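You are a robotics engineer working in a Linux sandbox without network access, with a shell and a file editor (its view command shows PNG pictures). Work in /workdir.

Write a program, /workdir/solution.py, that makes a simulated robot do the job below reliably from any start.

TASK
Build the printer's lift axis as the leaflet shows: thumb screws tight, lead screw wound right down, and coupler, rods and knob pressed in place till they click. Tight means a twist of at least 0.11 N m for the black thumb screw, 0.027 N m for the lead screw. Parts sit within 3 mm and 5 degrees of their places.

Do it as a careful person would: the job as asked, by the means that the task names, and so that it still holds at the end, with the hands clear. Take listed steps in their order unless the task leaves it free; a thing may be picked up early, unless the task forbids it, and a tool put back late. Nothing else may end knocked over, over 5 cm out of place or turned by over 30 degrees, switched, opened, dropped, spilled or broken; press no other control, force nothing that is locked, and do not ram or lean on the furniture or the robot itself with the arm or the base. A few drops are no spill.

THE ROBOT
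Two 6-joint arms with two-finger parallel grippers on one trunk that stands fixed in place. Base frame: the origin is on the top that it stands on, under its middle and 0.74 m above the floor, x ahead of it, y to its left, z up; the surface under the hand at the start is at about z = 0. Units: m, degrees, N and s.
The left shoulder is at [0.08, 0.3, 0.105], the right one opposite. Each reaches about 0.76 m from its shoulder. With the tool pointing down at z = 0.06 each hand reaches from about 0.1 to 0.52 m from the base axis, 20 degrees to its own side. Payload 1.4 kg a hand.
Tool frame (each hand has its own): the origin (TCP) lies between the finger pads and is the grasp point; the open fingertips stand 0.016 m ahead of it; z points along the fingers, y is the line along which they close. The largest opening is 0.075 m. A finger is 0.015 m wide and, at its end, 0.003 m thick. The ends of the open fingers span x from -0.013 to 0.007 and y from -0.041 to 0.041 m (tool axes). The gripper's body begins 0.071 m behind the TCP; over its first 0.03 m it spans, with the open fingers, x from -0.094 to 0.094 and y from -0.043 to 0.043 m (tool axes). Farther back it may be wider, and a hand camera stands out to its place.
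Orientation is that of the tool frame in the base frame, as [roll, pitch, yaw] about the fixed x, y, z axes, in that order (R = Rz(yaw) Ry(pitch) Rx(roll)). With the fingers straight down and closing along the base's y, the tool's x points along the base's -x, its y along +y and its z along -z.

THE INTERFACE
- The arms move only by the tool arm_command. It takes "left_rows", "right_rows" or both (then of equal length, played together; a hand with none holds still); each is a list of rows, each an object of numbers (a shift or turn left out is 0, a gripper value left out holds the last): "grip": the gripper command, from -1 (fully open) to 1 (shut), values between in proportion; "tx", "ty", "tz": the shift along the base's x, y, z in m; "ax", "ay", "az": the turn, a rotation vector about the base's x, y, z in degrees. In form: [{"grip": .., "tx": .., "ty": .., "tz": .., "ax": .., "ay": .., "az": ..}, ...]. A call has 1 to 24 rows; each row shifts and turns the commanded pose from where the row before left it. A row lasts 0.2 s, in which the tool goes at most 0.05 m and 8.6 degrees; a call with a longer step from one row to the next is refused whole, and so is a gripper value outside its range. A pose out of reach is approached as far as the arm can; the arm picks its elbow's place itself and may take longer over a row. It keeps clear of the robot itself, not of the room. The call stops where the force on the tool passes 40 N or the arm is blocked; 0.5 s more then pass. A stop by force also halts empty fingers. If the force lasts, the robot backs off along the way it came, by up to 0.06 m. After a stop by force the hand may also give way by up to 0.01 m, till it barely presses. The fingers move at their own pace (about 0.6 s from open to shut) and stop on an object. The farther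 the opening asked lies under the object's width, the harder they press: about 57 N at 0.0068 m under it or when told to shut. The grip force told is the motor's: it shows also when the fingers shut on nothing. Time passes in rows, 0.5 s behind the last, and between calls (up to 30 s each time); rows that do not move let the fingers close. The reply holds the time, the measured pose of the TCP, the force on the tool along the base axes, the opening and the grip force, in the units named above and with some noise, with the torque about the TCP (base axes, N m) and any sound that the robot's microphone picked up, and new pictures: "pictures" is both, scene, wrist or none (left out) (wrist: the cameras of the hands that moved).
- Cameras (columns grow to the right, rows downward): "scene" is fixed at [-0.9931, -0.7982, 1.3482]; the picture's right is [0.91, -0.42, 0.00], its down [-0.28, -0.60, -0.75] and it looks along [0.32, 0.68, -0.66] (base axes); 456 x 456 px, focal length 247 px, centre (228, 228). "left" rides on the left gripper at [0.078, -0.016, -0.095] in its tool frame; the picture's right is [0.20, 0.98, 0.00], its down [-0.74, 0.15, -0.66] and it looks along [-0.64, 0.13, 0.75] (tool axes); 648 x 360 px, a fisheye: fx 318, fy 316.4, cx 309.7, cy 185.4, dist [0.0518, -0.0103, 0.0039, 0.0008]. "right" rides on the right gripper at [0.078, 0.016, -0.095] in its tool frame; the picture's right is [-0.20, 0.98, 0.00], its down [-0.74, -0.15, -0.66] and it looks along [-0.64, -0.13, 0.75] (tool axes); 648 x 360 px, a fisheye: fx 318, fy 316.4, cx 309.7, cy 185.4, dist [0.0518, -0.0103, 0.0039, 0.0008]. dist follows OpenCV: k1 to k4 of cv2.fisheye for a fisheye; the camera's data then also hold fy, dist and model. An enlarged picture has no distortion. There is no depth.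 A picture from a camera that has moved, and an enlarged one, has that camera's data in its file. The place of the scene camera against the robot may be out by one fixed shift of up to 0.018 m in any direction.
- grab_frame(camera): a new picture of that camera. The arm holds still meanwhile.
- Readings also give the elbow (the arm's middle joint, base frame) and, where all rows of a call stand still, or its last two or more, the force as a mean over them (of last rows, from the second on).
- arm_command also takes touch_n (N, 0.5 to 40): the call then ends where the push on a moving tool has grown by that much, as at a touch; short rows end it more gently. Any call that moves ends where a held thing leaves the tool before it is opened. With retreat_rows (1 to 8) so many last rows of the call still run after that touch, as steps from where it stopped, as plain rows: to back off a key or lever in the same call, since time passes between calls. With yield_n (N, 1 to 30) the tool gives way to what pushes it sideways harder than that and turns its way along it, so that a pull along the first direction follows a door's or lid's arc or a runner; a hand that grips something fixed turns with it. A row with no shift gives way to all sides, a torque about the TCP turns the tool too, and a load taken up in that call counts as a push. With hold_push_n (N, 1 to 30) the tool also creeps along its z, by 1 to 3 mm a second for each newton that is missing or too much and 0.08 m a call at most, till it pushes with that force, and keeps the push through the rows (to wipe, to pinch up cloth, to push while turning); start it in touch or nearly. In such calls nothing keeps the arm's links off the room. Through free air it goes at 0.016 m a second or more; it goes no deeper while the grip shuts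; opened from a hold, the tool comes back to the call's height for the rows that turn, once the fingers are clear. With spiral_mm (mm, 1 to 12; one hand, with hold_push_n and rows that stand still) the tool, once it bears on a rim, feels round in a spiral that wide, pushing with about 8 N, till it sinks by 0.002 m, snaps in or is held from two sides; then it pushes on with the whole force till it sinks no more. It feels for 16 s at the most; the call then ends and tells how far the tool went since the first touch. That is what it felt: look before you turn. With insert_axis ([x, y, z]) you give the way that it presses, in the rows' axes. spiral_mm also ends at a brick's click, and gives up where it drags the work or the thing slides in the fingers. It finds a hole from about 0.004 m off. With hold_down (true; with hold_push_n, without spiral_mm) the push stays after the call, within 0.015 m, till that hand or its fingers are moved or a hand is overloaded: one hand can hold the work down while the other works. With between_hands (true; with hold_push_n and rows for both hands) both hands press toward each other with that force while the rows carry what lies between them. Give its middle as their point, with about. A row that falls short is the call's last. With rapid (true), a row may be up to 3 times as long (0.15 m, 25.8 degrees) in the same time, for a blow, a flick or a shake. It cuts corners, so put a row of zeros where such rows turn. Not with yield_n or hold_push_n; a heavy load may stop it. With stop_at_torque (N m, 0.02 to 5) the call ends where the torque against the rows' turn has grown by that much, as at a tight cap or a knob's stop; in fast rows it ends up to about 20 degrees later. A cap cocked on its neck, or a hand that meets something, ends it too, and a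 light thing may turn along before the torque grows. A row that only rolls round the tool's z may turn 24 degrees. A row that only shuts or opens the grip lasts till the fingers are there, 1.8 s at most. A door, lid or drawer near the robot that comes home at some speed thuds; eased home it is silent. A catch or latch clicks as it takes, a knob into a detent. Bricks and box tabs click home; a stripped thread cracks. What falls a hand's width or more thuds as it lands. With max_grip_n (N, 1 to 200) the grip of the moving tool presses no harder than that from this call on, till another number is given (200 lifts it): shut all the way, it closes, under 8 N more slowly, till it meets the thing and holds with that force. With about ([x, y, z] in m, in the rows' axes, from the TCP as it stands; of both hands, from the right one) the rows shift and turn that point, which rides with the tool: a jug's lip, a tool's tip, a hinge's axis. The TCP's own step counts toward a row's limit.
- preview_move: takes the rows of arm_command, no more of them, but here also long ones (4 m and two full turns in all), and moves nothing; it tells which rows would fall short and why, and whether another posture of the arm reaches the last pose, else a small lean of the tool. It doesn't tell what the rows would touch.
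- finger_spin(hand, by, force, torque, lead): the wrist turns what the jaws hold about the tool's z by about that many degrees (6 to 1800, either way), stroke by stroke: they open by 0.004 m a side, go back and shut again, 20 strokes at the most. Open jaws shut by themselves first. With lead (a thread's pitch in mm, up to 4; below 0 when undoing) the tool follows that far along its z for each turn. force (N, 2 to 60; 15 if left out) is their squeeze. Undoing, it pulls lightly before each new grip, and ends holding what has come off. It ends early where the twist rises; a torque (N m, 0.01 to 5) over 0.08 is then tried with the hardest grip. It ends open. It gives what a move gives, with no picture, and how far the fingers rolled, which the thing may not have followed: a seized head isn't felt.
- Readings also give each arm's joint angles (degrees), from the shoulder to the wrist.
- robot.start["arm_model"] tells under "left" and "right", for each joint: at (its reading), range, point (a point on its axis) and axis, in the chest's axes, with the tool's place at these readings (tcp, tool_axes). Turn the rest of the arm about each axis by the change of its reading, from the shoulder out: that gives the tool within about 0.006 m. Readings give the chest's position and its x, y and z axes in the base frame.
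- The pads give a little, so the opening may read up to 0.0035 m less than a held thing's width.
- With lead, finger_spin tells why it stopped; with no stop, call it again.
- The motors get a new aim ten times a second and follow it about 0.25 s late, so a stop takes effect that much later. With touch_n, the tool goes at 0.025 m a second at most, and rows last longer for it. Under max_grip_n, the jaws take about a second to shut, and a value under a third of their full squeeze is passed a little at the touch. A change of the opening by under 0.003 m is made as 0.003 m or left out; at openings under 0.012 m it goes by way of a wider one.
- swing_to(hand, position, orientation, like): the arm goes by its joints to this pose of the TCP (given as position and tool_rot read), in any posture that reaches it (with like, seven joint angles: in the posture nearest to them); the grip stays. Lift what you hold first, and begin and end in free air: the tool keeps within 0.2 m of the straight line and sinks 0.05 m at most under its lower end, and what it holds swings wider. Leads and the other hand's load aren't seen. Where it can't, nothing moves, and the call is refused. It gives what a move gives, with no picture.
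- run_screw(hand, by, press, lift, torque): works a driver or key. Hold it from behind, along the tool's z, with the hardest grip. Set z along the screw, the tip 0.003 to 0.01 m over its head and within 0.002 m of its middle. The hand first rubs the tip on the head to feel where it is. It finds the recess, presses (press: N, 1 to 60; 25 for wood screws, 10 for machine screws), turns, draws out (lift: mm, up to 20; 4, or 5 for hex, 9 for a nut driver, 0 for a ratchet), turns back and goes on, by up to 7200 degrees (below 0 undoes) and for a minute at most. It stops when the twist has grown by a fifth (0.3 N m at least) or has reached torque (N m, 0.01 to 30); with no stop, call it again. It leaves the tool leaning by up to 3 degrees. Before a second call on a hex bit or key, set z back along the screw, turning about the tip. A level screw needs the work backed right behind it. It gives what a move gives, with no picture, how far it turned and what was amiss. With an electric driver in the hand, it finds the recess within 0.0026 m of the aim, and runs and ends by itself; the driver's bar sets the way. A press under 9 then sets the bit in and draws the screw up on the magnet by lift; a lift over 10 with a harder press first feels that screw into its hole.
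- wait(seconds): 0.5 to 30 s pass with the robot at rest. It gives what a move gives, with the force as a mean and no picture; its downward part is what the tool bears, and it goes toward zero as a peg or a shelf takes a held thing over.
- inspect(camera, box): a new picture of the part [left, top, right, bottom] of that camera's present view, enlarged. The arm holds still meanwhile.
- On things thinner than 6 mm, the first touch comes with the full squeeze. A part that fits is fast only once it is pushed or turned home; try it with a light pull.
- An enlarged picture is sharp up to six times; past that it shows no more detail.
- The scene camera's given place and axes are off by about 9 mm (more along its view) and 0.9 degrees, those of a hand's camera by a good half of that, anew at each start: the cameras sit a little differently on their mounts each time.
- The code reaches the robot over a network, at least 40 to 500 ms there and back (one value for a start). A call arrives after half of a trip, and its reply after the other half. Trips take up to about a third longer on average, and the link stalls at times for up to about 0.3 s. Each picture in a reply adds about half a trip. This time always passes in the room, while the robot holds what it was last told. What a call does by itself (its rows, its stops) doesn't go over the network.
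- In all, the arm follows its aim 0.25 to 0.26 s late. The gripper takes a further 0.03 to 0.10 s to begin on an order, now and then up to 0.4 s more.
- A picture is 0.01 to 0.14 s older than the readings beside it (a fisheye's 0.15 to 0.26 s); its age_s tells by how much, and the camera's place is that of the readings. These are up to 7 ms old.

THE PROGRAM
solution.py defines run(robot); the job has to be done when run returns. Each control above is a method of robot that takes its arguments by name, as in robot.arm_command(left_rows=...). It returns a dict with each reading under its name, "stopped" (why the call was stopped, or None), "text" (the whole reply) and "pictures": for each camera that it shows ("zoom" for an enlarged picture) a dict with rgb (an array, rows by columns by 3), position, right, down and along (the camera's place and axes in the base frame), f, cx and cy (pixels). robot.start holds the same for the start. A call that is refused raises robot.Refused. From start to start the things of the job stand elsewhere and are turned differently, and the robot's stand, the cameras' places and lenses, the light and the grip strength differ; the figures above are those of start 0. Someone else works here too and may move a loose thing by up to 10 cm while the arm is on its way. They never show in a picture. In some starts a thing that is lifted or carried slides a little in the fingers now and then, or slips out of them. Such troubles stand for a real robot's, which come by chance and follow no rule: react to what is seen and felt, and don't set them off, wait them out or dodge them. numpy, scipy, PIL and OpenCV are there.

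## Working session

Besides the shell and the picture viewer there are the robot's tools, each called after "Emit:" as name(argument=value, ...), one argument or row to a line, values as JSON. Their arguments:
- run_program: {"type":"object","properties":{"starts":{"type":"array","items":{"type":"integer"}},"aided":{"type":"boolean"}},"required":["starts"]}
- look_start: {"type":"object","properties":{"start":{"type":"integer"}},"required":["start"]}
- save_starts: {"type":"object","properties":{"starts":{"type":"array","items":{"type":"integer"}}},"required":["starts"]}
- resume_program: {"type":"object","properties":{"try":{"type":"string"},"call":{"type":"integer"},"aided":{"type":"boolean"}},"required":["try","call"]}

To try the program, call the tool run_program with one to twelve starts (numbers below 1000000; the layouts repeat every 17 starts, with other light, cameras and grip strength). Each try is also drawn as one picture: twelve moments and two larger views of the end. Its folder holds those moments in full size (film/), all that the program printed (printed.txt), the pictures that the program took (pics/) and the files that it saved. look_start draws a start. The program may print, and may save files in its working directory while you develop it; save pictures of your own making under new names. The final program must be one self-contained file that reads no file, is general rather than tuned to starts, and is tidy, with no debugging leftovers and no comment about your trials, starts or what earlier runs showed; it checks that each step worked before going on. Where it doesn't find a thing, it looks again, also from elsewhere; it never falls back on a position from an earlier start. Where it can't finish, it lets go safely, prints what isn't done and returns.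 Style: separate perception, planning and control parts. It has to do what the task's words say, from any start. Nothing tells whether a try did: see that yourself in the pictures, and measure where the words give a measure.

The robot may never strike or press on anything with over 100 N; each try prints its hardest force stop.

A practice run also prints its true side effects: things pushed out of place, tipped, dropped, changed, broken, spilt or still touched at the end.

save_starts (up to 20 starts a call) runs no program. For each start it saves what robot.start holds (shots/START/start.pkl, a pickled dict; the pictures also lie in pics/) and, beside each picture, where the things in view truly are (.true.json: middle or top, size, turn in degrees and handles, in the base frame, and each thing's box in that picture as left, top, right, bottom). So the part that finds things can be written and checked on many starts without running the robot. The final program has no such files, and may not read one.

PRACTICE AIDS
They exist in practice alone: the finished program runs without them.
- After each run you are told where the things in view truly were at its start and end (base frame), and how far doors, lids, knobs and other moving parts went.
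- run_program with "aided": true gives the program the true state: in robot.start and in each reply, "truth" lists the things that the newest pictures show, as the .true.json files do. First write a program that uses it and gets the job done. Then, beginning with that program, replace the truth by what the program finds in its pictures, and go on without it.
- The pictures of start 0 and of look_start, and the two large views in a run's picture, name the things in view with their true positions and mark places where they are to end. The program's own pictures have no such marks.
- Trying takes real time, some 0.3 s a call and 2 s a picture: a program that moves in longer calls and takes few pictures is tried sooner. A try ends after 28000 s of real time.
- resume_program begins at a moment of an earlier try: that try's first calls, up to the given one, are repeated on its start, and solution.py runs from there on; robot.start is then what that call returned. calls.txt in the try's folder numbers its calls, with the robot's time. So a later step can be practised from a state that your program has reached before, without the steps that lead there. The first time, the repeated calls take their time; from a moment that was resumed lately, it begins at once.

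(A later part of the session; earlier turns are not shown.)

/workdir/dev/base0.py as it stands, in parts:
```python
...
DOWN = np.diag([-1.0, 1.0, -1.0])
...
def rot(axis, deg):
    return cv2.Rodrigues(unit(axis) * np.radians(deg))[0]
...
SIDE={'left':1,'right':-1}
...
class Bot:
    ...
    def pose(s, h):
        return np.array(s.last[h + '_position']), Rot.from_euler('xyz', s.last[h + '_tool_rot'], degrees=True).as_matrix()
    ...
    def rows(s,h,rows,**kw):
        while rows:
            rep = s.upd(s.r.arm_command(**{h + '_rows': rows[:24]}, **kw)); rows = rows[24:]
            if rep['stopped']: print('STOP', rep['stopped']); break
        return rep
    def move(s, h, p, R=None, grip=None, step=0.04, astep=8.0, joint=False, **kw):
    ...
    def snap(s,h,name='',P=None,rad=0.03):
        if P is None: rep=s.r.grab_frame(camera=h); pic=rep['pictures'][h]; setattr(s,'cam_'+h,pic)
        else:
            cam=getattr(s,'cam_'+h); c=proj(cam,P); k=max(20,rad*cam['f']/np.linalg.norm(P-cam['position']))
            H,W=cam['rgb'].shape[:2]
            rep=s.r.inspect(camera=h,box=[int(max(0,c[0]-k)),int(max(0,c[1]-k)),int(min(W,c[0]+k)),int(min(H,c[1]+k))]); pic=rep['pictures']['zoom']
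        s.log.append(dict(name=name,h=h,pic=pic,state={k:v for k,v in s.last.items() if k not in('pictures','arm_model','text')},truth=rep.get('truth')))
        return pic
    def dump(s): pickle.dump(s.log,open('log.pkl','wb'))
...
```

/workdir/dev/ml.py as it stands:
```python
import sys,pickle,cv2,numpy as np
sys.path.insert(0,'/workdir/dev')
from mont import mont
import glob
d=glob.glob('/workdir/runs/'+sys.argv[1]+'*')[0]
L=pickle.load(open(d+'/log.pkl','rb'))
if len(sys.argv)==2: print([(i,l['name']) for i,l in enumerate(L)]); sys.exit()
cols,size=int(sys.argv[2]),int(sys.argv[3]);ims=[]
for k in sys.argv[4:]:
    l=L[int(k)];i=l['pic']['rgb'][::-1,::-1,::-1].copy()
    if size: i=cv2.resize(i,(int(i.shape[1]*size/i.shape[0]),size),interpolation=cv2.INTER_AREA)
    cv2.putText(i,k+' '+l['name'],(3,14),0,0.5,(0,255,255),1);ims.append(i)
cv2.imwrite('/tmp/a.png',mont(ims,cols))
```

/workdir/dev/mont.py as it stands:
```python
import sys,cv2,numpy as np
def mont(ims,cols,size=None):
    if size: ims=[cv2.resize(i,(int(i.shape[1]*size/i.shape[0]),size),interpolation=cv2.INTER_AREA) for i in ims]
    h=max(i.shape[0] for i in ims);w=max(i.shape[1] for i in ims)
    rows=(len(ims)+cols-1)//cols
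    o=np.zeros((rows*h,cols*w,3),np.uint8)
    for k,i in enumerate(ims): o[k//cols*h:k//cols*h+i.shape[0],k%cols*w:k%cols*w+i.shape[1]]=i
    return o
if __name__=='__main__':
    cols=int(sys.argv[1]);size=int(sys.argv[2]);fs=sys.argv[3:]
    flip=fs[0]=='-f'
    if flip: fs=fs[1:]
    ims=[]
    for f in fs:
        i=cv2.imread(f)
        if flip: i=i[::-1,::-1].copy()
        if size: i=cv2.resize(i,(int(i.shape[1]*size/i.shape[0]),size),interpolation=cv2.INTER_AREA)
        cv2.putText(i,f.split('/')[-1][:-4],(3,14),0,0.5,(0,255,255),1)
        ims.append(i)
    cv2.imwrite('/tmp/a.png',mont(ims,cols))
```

Emit:
run_program(
  starts=[8],
  aided=true,
)

```text
start 8: the program ran to its end; ended at 43 s after 52 calls; force stops 0; side effects: none; picture: runs/006_start8/film.png
truly, at the start (base frame, m): axis foot middle [0.288, -0.011, 0.023], turned -166.0 degrees; lift motor middle [0.192, 0.141, 0.03], turned 108.0 degrees; motor strap middle [0.271, 0.264, 0.004], turned -93.0 degrees; stop sleeve middle [0.419, 0.02, 0.03], turned 160.0 degrees; brass bushing middle [0.402, 0.074, 0.012], turned -123.0 degrees; brass bushing middle [0.233, 0.368, 0.012], turned -93.0 degrees; lift carriage middle [0.144, -0.123, 0.01], turned 7.0 degrees; top block middle [0.258, -0.209, 0.009], turned -66.0 degrees; black thumb screw middle [0.486, -0.252, 0.009], turned -49.0 degrees; guide rod middle [0.412, -0.036, 0.09], turned 90.0 degrees; black thumb screw middle [0.494, -0.276, 0.009], turned -42.0 degrees; guide rod middle [0.412, -0.078, 0.09], turned 90.0 degrees; shaft coupler middle [0.456, 0.28, 0.01], turned -139.0 degrees; lead screw middle [0.412, -0.12, 0.073], turned 90.0 degrees; jog knob middle [0.314, 0.139, 0.009], turned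 86.0 degrees; filament drive wheel middle [0.38, 0.472, 0.009], turned 90.0 degrees
truly, at the end (base frame, m): axis foot middle [0.288, -0.011, 0.023], turned -166.0 degrees; lift motor middle [0.192, 0.141, 0.03], turned 108.0 degrees; motor strap middle [0.271, 0.264, 0.004], turned -93.0 degrees; stop sleeve middle [0.419, 0.02, 0.03], turned 160.0 degrees; brass bushing middle [0.402, 0.074, 0.012], turned -123.0 degrees; brass bushing middle [0.233, 0.368, 0.012], turned -93.0 degrees; lift carriage middle [0.144, -0.123, 0.01], turned 7.0 degrees; top block middle [0.258, -0.209, 0.009], turned -66.0 degrees; guide rod middle [0.412, -0.036, 0.09], turned 90.0 degrees; guide rod middle [0.412, -0.078, 0.09], turned 90.0 degrees; shaft coupler middle [0.456, 0.28, 0.01], turned -139.0 degrees; lead screw middle [0.412, -0.12, 0.073], turned 90.0 degrees; jog knob middle [0.314, 0.139, 0.009], turned 86.0 degrees; filament drive wheel middle [0.38, 0.472, 0.009], turned 90.0 degrees; output bearing middle [0.317, 0.472, 0.004], turned 90.0 degrees; leaflet middle [0.6, 0.125, 0.133], turned -91.0 degrees
 ] F [1.4, 0.9, 0.2] [0.02, -0.01, -0.03]
tz+1 t 26.0 p [-1.  -0.2  0.1] r [ 0.   0.1 -0.1] q [ 0.  -0.1  0.1  0.1  0.   0. ] F [0.5, 0.6, -0.2] [0.01, 0.0, -0.05]
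tz+1 t 26.8 p [-1.1 -0.2  0.2] r [ 0.   0.1 -0.1] q [ 0.  -0.1  0.1  0.1  0.   0. ] F [-0.3, 1.5, -0.3] [0.05, 0.0, -0.04]
tz+1 t 27.6 p [-1.7 -0.2  1.1] r [ 0.   0.3 -0.1] q [ 0.  -0.1 -0.1  0.5  0.  -0.1] F [-2.5, 1.0, -0.7] [-0.03, -0.01, -0.04]
tz+1 t 28.3 p [-1.7  0.   2.4] r [0.  0.3 0. ] q [ 0.  -0.1 -0.4  0.7  0.   0. ] F [0.0, -0.2, -0.7] [0.03, -0.05, -0.02]
tz+1 t 29.1 p [-1.2 -0.2  3.8] r [ 0.   0.1 -0. ] q [ 0.  -0.1 -0.7  0.9  0.  -0.1] F [-0.6, 0.5, -1.3] [0.01, -0.02, -0.04]
tz+1 t 29.9 p [-1.8  0.   4.8] r [ 0.   0.2 -0. ] q [ 0.  -0.1 -1.   1.3  0.  -0.1] F [-0.5, -0.1, -0.2] [0.0, -0.02, 0.02]
tz-1 t 30.7 p [-1.4 -0.3  4.8] r [ 0.   0.1 -0. ] q [ 0.  -0.1 -0.9  1.1  0.  -0.1] F [0.4, 0.4, 0.0] [0.05, 0.01, 0.03]
tz-1 t 31.4 p [-1.4 -0.4  4.7] r [ 0.   0.1 -0. ] q [ 0.  -0.1 -0.9  1.1  0.  -0.1] F [0.3, 0.2, 0.6] [-0.02, 0.01, 0.0]
tz-1 t 32.2 p [-1.5 -0.4  4.7] r [ 0.   0.1 -0. ] q [-0.1 -0.1 -0.9  1.1  0.  -0.1] F [1.0, -0.3, 0.6] [0.02, 0.02, -0.02]
tz-1 t 33.0 p [-1.1 -0.2  4.8] r [0. 0. 0.] q [ 0.  -0.1 -0.9  1.1  0.  -0.1] F [0.8, -1.0, 0.1] [0.01, 0.02, -0.01]
tz-1 t 33.8 p [-0.9 -0.6  4.2] r [0. 0. 0.] q [-0.1 -0.1 -0.8  0.9  0.  -0.2] F [1.2, -0.2, 0.1] [0.02, 0.02, -0.01]
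tz-1 t 34.5 p [-0.7 -0.8  2.3] r [0. 0. 0.] q [-0.1 -0.1 -0.4  0.5  0.  -0.2] F [1.2, 0.2, 1.3] [-0.05, 0.04, 0.0]
tz-1 t 35.3 p [-0.7 -0.4  1.5] r [-0.  -0.1  0. ] q [ 0.  -0.1 -0.1  0.2  0.  -0.2] F [1.7, -0.2, 1.6] [0.01, 0.0, -0.01]
wait t 37.9 p [-0.9 -0.5  1.2] r [0. 0. 0.] q [-0.1 -0.1 -0.1  0.2  0.  -0.2] F [0.7, -1.0, 0.3] [0.0, 0.02, -0.02]
tx+10 t 38.7 p [ 5.3 -0.8  0.8] r [-0.  -0.1  0.1] q [ 0.   1.1 -1.4  0.2  0.  -0.2] F [-2.0, 0.1, -0.5] [0.01, 0.01, 0.03]
tx-10 t 39.4 p [ 0.1 -0.9 -1.1] r [ 0.   0.2 -0. ] q [-0.1  0.2  0.1 -0.1  0.  -0.2] F [2.0, 0.0, 1.0] [0.03, 0.0, -0.06]
ty+10 t 40.2 p [-0.2  6.6  0.2] r [-0.  -0.1  0.2] q [ 1.4 -0.2  0.2 -0.1  0.   1.1] F [1.7, -0.2, 0.2] [0.04, -0.02, -0.01]
ty-10 t 41.0 p [-0.7 -0.2  0. ] r [-0.  -0.1  0.1] q [ 0.  -0.2  0.2  0.   0.  -0.1] F [1.4, 0.8, -0.2] [0.0, -0.03, -0.02]
tz+10 t 41.8 p [-1.8  0.1  8.4] r [ 0.   0.1 -0. ] q [ 0.  -0.2 -1.7  2.   0.  -0.1] F [-1.0, 0.5, -0.4] [0.0, -0.01, 0.0]
tz-10 t 42.5 p [ 0.1 -0.3  2.7] r [-0.  -0.3  0. ] q [ 0.  -0.2 -0.4  0.4  0.  -0.1] F [1.2, 0.1, 1.2] [0.0, 0.03, -0.03]
wall 15.599883556365967
```

```bash
cd /workdir; cat runs/006*/printed.txt | sed 's/  */ /g' | head -40
```

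```text
right to [ 0.3 -0.33 0.14] err [ 1.5 1.9 -1.3] [ 0.1 0.2 -0.4] F [2.4, 0.0, 0.7] q [-5.8 3.4 98. 78.8 -0.1 -5.3]
zero t 1.9 p [-0.2 0. 0. ] r [0. 0. 0.] q [0. 0. 0. 0. 0. 0.] F [0.5, 0.3, 0.2] [-0.01, 0.0, 0.0]
zero t 2.7 p [-0.2 0. 0. ] r [0. 0. 0.] q [0. 0. 0. 0. 0. 0.] F [0.8, 1.4, 1.1] [0.0, 0.01, 0.0]
tx+1 t 3.5 p [-0.3 0.1 0. ] r [ 0. 0.1 -0. ] q [0.1 0. 0. 0.1 0. 0. ] F [0.8, 0.3, 0.6] [0.0, 0.06, 0.02]
tx+1 t 4.3 p [-0.3 0. 0. ] r [ 0. 0.1 -0. ] q [0. 0. 0. 0.1 0. 0. ] F [-0.5, 0.3, 0.7] [-0.01, 0.02, -0.01]
tx+1 t 5.0 p [-0.2 0.1 0. ] r [ 0. 0.1 -0. ] q [0.1 0. 0. 0.1 0. 0. ] F [-0.7, 0.1, -0.2] [-0.01, -0.06, -0.03]
tx+1 t 5.8 p [-0.1 -0.1 0. ] r [ 0. 0.1 -0. ] q [0. 0.1 0. 0.1 0. 0. ] F [-1.3, 0.9, -1.3] [-0.03, 0.03, 0.0]
tx+1 t 6.6 p [ 1.6 -0.2 0.9] r [-0. -0.1 0. ] q [ 0. 0.2 -0.4 0.1 0. 0. ] F [-1.5, 0.5, -0.4] [0.01, 0.0, -0.01]
tx+1 t 7.4 p [ 2.1 -0.1 0.5] r [-0. -0.1 0. ] q [ 0. 0.4 -0.5 0.1 0. 0. ] F [-1.4, 0.3, -0.8] [0.02, 0.0, -0.01]
tx+1 t 8.2 p [ 2.8 -0.4 1. ] r [-0. -0.2 -0. ] q [ 0. 0.5 -0.8 0.1 0. 0. ] F [-1.0, -0.1, -1.4] [0.0, 0.0, -0.01]
tx-1 t 8.9 p [ 2.9 -0.3 1. ] r [-0. -0.2 -0. ] q [ 0.1 0.5 -0.8 0.1 0. 0. ] F [-1.9, 0.3, -1.2] [0.06, 0.01, 0.0]
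tx-1 t 9.7 p [ 2.8 -0.6 1.1] r [-0. -0.2 -0. ] q [ 0. 0.5 -0.7 0.1 0. -0.1] F [-0.5, 0.3, -1.2] [0.03, 0.03, 0.01]
tx-1 t 10.5 p [ 2.8 -0.5 1.1] r [-0. -0.3 0. ] q [ 0. 0.4 -0.7 0.1 0. -0.1] F [0.1, 0.4, -1.3] [0.02, 0.02, 0.01]
tx-1 t 11.2 p [ 2.8 -0.5 1.2] r [-0. -0.3 0. ] q [ 0. 0.4 -0.7 0.1 0. -0.1] F [1.0, 0.2, 0.5] [0.02, 0.02, 0.01]
tx-1 t 12.0 p [ 2.3 -0.3 0.5] r [-0. -0.1 0. ] q [ 0. 0.4 -0.6 0.1 0. -0.1] F [1.1, -0.2, 0.0] [0.02, 0.02, 0.04]
tx-1 t 12.8 p [ 1.3 -0.3 0.6] r [-0. -0.1 0. ] q [ 0. 0.2 -0.4 0. 0. -0.1] F [2.2, 0.4, 2.0] [0.01, 0.04, -0.03]
tx-1 t 13.6 p [-0.3 -0.3 0.3] r [0. 0. 0.] q [ 0. 0. 0. 0.1 0. -0.1] F [1.2, -0.1, 0.8] [0.0, 0.02, -0.04]
ty+1 t 14.4 p [-0.3 0.5 0.3] r [ 0. -0. 0.1] q [0.1 0. 0. 0.1 0. 0. ] F [1.3, 0.5, 0.6] [-0.02, -0.03, 0.03]
ty+1 t 15.1 p [-0.4 0.5 0.3] r [ 0. -0. 0.1] q [0.1 0. 0. 0.1 0. 0. ] F [1.9, 0.1, 0.7] [0.01, -0.01, -0.04]
ty+1 t 15.9 p [-0.3 0.8 0.3] r [ 0. -0. 0.1] q [0.2 0. 0. 0.1 0. 0. ] F [1.5, -0.4, 0.7] [0.0, -0.01, 0.0]
ty+1 t 16.7 p [-0.3 1.2 0.4] r [0. 0. 0.2] q [0.3 0. 0. 0.1 0. 0. ] F [1.5, -0.7, 1.2] [0.02, -0.03, -0.01]
ty+1 t 17.5 p [-0.3 2.4 0.3] r [-0. 0. 0.3] q [0.6 0. 0. 0.1 0. 0.2] F [1.4, -0.6, 1.1] [0.0, 0.02, -0.03]
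ty+1 t 18.2 p [-0.1 3.2 0.5] r [-0. 0. 0.3] q [ 0.7 -0.1 0. 0.1 0. 0.3] F [1.1, -0.3, 0.8] [0.01, -0.02, 0.0]
ty+1 t 19.0 p [0. 4.7 0.2] r [-0. 0. 0.3] q [ 1. -0.1 0. 0.1 0. 0.6] F [1.1, -0.5, 0.1] [0.03, -0.02, -0.02]
ty-1 t 19.8 p [0. 4.3 0.2] r [-0. 0. 0.3] q [ 1. -0.1 0. 0.1 0. 0.6] F [1.3, 0.2, 0.2] [0.0, 0.03, 0.03]
ty-1 t 20.6 p [-0.4 3.9 0.2] r [0. 0. 0.2] q [ 0.8 -0.1 0.1 0. 0. 0.6] F [1.3, 0.0, 0.7] [0.01, 0.02, 0.0]
ty-1 t 21.3 p [-0.5 3.7 0.2] r [0. 0.1 0.1] q [ 0.8 -0.1 0.1 0.1 0. 0.6] F [0.0, -0.2, 0.2] [-0.01, 0.01, -0.02]
ty-1 t 22.1 p [-0.4 3.2 0.3] r [0. 0.1 0.1] q [ 0.7 -0.1 0.1 0. 0. 0.5] F [0.1, 0.1, 0.6] [0.01, 0.05, 0.0]
ty-1 t 22.9 p [-0.7 2.2 0.1] r [ 0. 0.1 -0. ] q [ 0.5 -0.1 0.1 0.1 0. 0.4] F [0.6, 0.9, -0.3] [0.03, 0.01, -0.03]
ty-1 t 23.7 p [-0.6 1.4 0.1] r [ 0. 0.1 -0. ] q [ 0.3 -0.1 0.1 0. 0. 0.2] F [1.4, -0.8, 1.2] [0.02, -0.01, -0.03]
ty-1 t 24.4 p [-0.8 -0.1 0.1] r [ 0. 0.1 -0. ] q [ 0. -0.1 0.1 0. 0. 0. ] F [1.0, 0.3, 0.3] [-0.02, 0.02, -0.02]
tz+1 t 25.2 p [-0.8 -0.2 0.1] r [ 0. 0.1 -0. ] q [ 0. -0.1 0.1 0. 0. 0. ] F [1.4, 0.9, 0.2] [0.02, -0.01, -0.03]
tz+1 t 26.0 p [-1. -0.2 0.1] r [ 0. 0.1 -0.1] q [ 0. -0.1 0.1 0.1 0. 0. ] F [0.5, 0.6, -0.2] [0.01, 0.0, -0.05]
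tz+1 t 26.8 p [-1.1 -0.2 0.2] r [ 0. 0.1 -0.1] q [ 0. -0.1 0.1 0.1 0. 0. ] F [-0.3, 1.5, -0.3] [0.05, 0.0, -0.04]
tz+1 t 27.6 p [-1.7 -0.2 1.1] r [ 0. 0.3 -0.1] q [ 0. -0.1 -0.1 0.5 0. -0.1] F [-2.5, 1.0, -0.7] [-0.03, -0.01, -0.04]
tz+1 t 28.3 p [-1.7 0. 2.4] r [0. 0.3 0. ] q [ 0. -0.1 -0.4 0.7 0. 0. ] F [0.0, -0.2, -0.7] [0.03, -0.05, -0.02]
tz+1 t 29.1 p [-1.2 -0.2 3.8] r [ 0. 0.1 -0. ] q [ 0. -0.1 -0.7 0.9 0. -0.1] F [-0.6, 0.5, -1.3] [0.01, -0.02, -0.04]
tz+1 t 29.9 p [-1.8 0. 4.8] r [ 0. 0.2 -0. ] q [ 0. -0.1 -1. 1.3 0. -0.1] F [-0.5, -0.1, -0.2] [0.0, -0.02, 0.02]
tz-1 t 30.7 p [-1.4 -0.3 4.8] r [ 0. 0.1 -0. ] q [ 0. -0.1 -0.9 1.1 0. -0.1] F [0.4, 0.4, 0.0] [0.05, 0.01, 0.03]
tz-1 t 31.4 p [-1.4 -0.4 4.7] r [ 0. 0.1 -0. ] q [ 0. -0.1 -0.9 1.1 0. -0.1] F [0.3, 0.2, 0.6] [-0.02, 0.01, 0.0]
```

```bash
cd /workdir; python3 - <<'E'
import sys; sys.path.insert(0,'dev')
from mont import mont
import pickle,cv2,numpy as np
ims=[]
for s in range(1,17):
    d=pickle.load(open(f'shots/{s}/start.pkl','rb'))
    i=d['pictures']['right' if s%2 else 'left']['rgb'][::-1,::-1,::-1].copy()
    i=cv2.resize(i,(432,240),interpolation=cv2.INTER_AREA)
    cv2.putText(i,str(s),(3,14),0,0.5,(0,255,255),1);ims.append(i)
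cv2.imwrite('/tmp/a.png',mont(ims,4))
E
```

```text
(no output)
```

View /tmp/a.png

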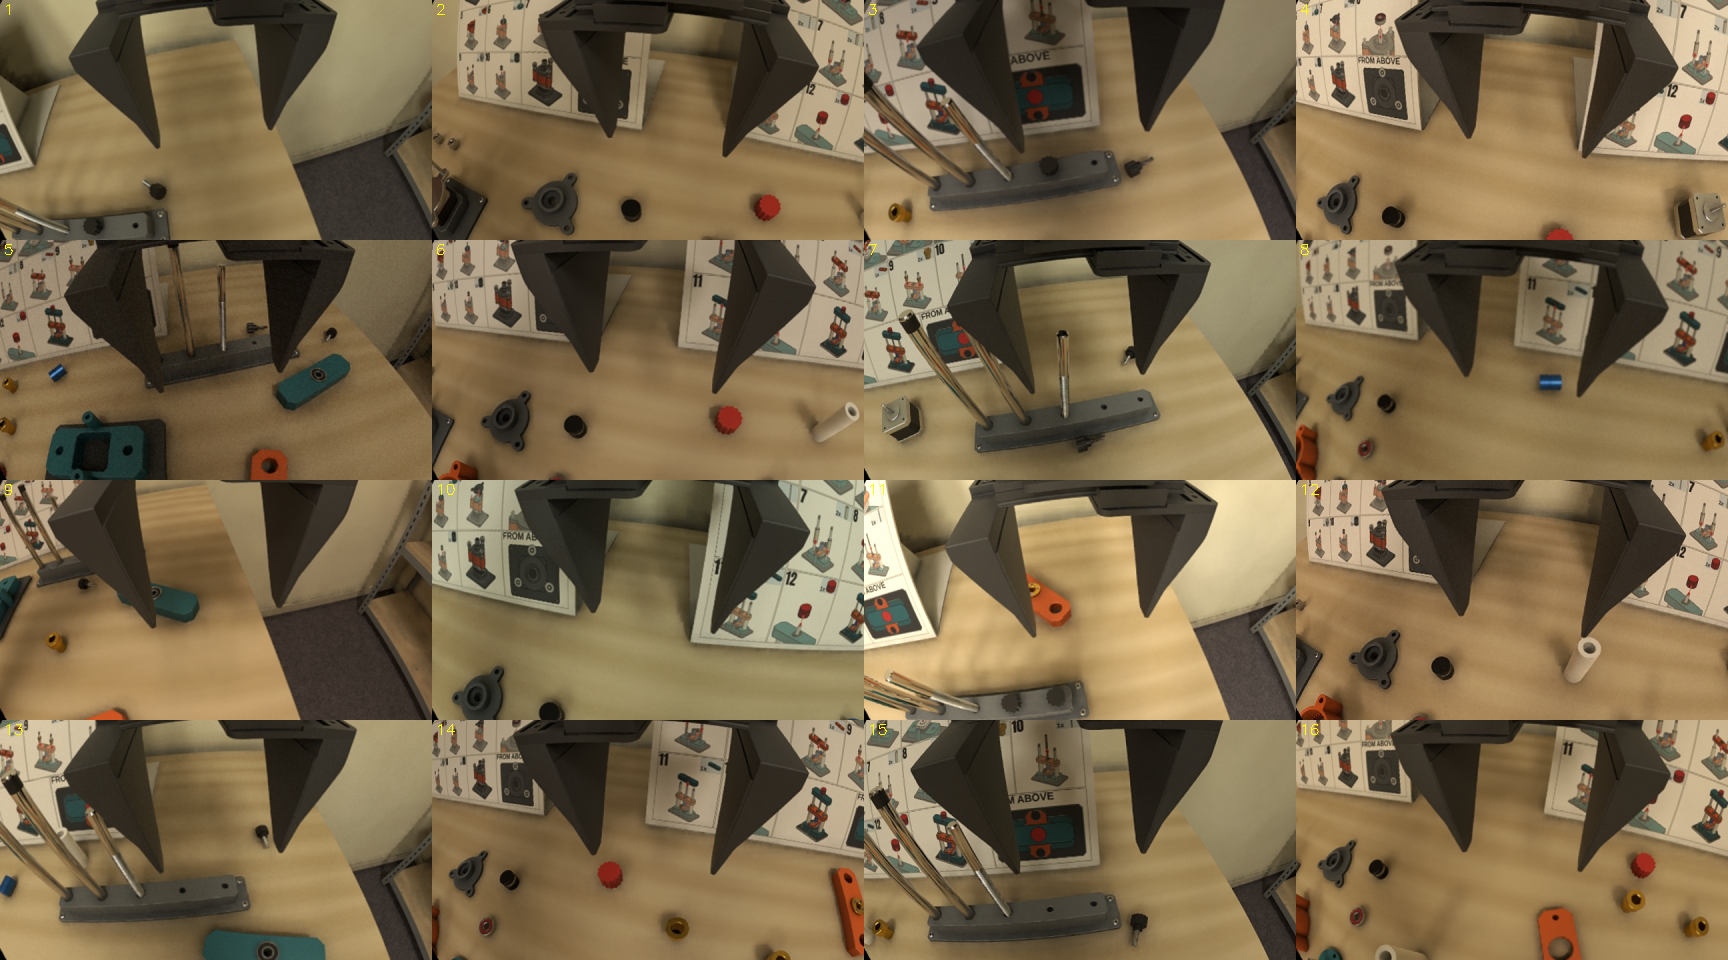

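```bash
cd /workdir; cat > solution.py <<'E'
import sys; sys.path.insert(0,'/workdir/dev')
from base0 import *
def run(robot):
    b = Bot(robot); t0=time.time()
    for h in SIDE:
        p,R=b.pose(h)
        b.move(h,[0.36,p[1],0.16],DOWN)
        b.move(h,[0.33,p[1],0.22],rot(Y,-15)@DOWN)
    P=np.array([0.27,-0.16,0.14])
    b.move('left',[0.2,0.13,0.22],rot(Z,-60)@rot(Y,-55)@DOWN,joint=True)
    for yaw,g in ((20,-1),(65,-1),(110,-1),(155,-1),(110,0.7),(20,0.7),(-25,0.7),(-70,0.7)):
        b.move('right',P,rot(Z,yaw)@DOWN,joint=True,grip=g)
        b.snap('left','full'); b.snap('left','g%d'%yaw,P+[0,0,0.09],0.14)
    b.move('right',[0.3,-0.4,0.15],rot(Z,-20)@rot(Y,0)@DOWN,joint=True,grip=-1)
    b.move('right',[0.3,-0.3,0.15],rot(Z,-30)@rot(Y,8)@DOWN,joint=True,grip=-1)
    for g in (-1,0,0.7,1):
        b.rows('right',[{'grip':g}])
        b.snap('right','full%.1f'%g)
        for box in ([110,130,340,360],[310,120,550,360],[220,110,420,230]):
            rep=robot.inspect(camera='right',box=box)
            b.log.append(dict(name='f%.1f'%g,h='right',pic=rep['pictures']['zoom'],state={k:v for k,v in b.last.items() if k not in('pictures','arm_model','text')}))
        print(g,b.last['right_gripper_width'],b.last['right_gripper_force'])
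    b.dump(); print('wall',time.time()-t0,len(b.log))
E
```

```text
(no output)
```

Emit:
run_program(
  starts=[8],
)

```text
start 8: the program ran to its end; ended at 33 s after 51 calls; force stops 0; side effects: none; picture: runs/007_start8/film.png
truly, at the start (base frame, m): axis foot middle [0.288, -0.011, 0.023], turned -166.0 degrees; lift motor middle [0.192, 0.141, 0.03], turned 108.0 degrees; motor strap middle [0.271, 0.264, 0.004], turned -93.0 degrees; stop sleeve middle [0.419, 0.02, 0.03], turned 160.0 degrees; brass bushing middle [0.402, 0.074, 0.012], turned -123.0 degrees; brass bushing middle [0.233, 0.368, 0.012], turned -93.0 degrees; lift carriage middle [0.144, -0.123, 0.01], turned 7.0 degrees; top block middle [0.258, -0.209, 0.009], turned -66.0 degrees; black thumb screw middle [0.486, -0.252, 0.009], turned -49.0 degrees; guide rod middle [0.412, -0.036, 0.09], turned 90.0 degrees; black thumb screw middle [0.494, -0.276, 0.009], turned -42.0 degrees; guide rod middle [0.412, -0.078, 0.09], turned 90.0 degrees; shaft coupler middle [0.456, 0.28, 0.01], turned -139.0 degrees; lead screw middle [0.412, -0.12, 0.073], turned 90.0 degrees; jog knob middle [0.314, 0.139, 0.009], turned 86.0 degrees; filament drive wheel middle [0.38, 0.472, 0.009], turned 90.0 degrees
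truly, at the end (base frame, m): axis foot middle [0.288, -0.011, 0.023], turned -166.0 degrees; lift motor middle [0.192, 0.141, 0.03], turned 108.0 degrees; motor strap middle [0.271, 0.264, 0.004], turned -93.0 degrees; stop sleeve middle [0.419, 0.02, 0.03], turned 160.0 degrees; brass bushing middle [0.402, 0.074, 0.012], turned -123.0 degrees; stop sleeve middle [0.133, 0.048, 0.03], turned -66.0 degrees; lift carriage middle [0.144, -0.123, 0.01], turned 7.0 degrees; top block middle [0.258, -0.209, 0.009], turned -66.0 degrees; black thumb screw middle [0.52, -0.223, 0.009], turned -49.0 degrees; guide rod middle [0.412, -0.036, 0.09], turned 90.0 degrees; black thumb screw middle [0.524, -0.242, 0.009], turned -42.0 degrees; guide rod middle [0.412, -0.078, 0.09], turned 90.0 degrees; shaft coupler middle [0.456, 0.28, 0.01], turned -139.0 degrees; lead screw middle [0.412, -0.12, 0.073], turned 90.0 degrees; jog knob middle [0.314, 0.139, 0.009], turned 86.0 degrees; leaflet middle [0.6, 0.125, 0.133], turned -91.0 degrees
left to [0.36   0.2953 0.16  ] err [ 3.2 -0.8 -2.7] [-0.4 -0.2  0.1] F [3.7, 0.5, 0.9] q [-0.7 17.  77.5 85.3  0.4 -0.8]
left to [0.33   0.2953 0.22  ] err [-5.   0.5  1. ] [ 0.2  0.5 -0.2] F [2.6, -0.3, 1.9] q [-1.  -1.3 82.7 84.  -0.4 -0.7]
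right to [ 0.36   -0.2953  0.16  ] err [ 4.4  1.3 -1.5] [0.4 0.  0.2] F [2.9, -0.1, 1.8] q [ 0.8 17.6 76.6 85.8 -0.4  0.7]
right to [ 0.33   -0.2953  0.22  ] err [-3.7  0.   2.3] [-0.1  0.5 -0.1] F [1.4, -0.5, 1.3] q [ 1.1 -0.9 82.  84.4  0.4  1.2]
left to [0.2  0.13 0.22] err [3.3 1.5 3.6] [-0.2  0.3  1.4] F [-0.1, -0.4, 1.2] q [-40.4 -46.7 123.9  49.2  15.1  10.4]
right to [ 0.27 -0.16  0.14] err [ 0.2 -1.   3.4] [ 0.3 -0.8  0.1] F [-0.8, -0.6, 0.1] q [31.6  4.2 95.9 79.   0.2 11.5]
right to [ 0.27 -0.16  0.14] err [-0.4  0.  -3. ] [-0.2 -0.  -0.9] F [1.9, 0.1, 1.8] q [ 38.2   4.3  97.5  78.4   0.2 -25.9]
right to [ 0.27 -0.16  0.14] err [ 1.9 -0.8 -1.5] [-0.3 -0.1  0. ] F [2.6, 0.9, 1.1] q [ 42.7  -1.  102.5  78.5   0.2 -67.3]
right to [ 0.27 -0.16  0.14] err [-0.5  0.8 -0.2] [ 0.2 -0.2  0.1] F [1.2, 1.5, 1.1] q [  43.2   -8.8  109.3   79.2    0.  -111.9]
right to [ 0.27 -0.16  0.14] err [-3.8 -2.5 -0.4] [-0.1  0.4  0.9] F [-0.4, 0.4, -0.3] q [ 43.   -2.  103.3  79.1  -0.1 -67.8]
right to [ 0.27 -0.16  0.14] err [1.1 1.9 0.8] [-0.1 -0.3  0.1] F [0.8, 0.4, 0.5] q [32.1  5.4 95.4 79.1  0.3 12. ]
right to [ 0.27 -0.16  0.14] err [ 0.9  1.2 -0.7] [-0.3  0.1  0. ] F [1.1, 0.3, 0.6] q [26.2  1.8 99.6 78.9  0.2 51.2]
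right to [ 0.27 -0.16  0.14] err [2.3 0.4 1.1] [ 0.1 -0.3 -0. ] F [1.8, 0.9, 0.9] q [ 23.6  -5.4 106.1  79.1   0.   93.6]
right to [ 0.3  -0.4   0.15] err [-2.9 -0.7 -2.3] [-0.4  0.  -0.6] F [-1.0, 0.7, -0.8] q [-22.4   6.4  92.6  80.8   0.4  -1.8]
right to [ 0.3  -0.3   0.15] err [-0.4 -2.9  0.7] [ 0.1 -0.2  0.5] F [-2.7, -0.3, -0.9] q [-6.9  8.  92.  87.2 -3.2 22.4]
-1 0.0748 0.0
0 0.0378 0.1
0.7 0.0108 0.0
1 0.0 39.2
wall 40.26433706283569 32
```

```bash
cd /workdir; python3 dev/ml.py 007 4 480 1 3 5 7 9 11 13 15; cp /tmp/a.png /tmp/b.png;  python3 dev/ml.py 007 3 600 17 18 19 25 26 27
```

```text
(no output)
```

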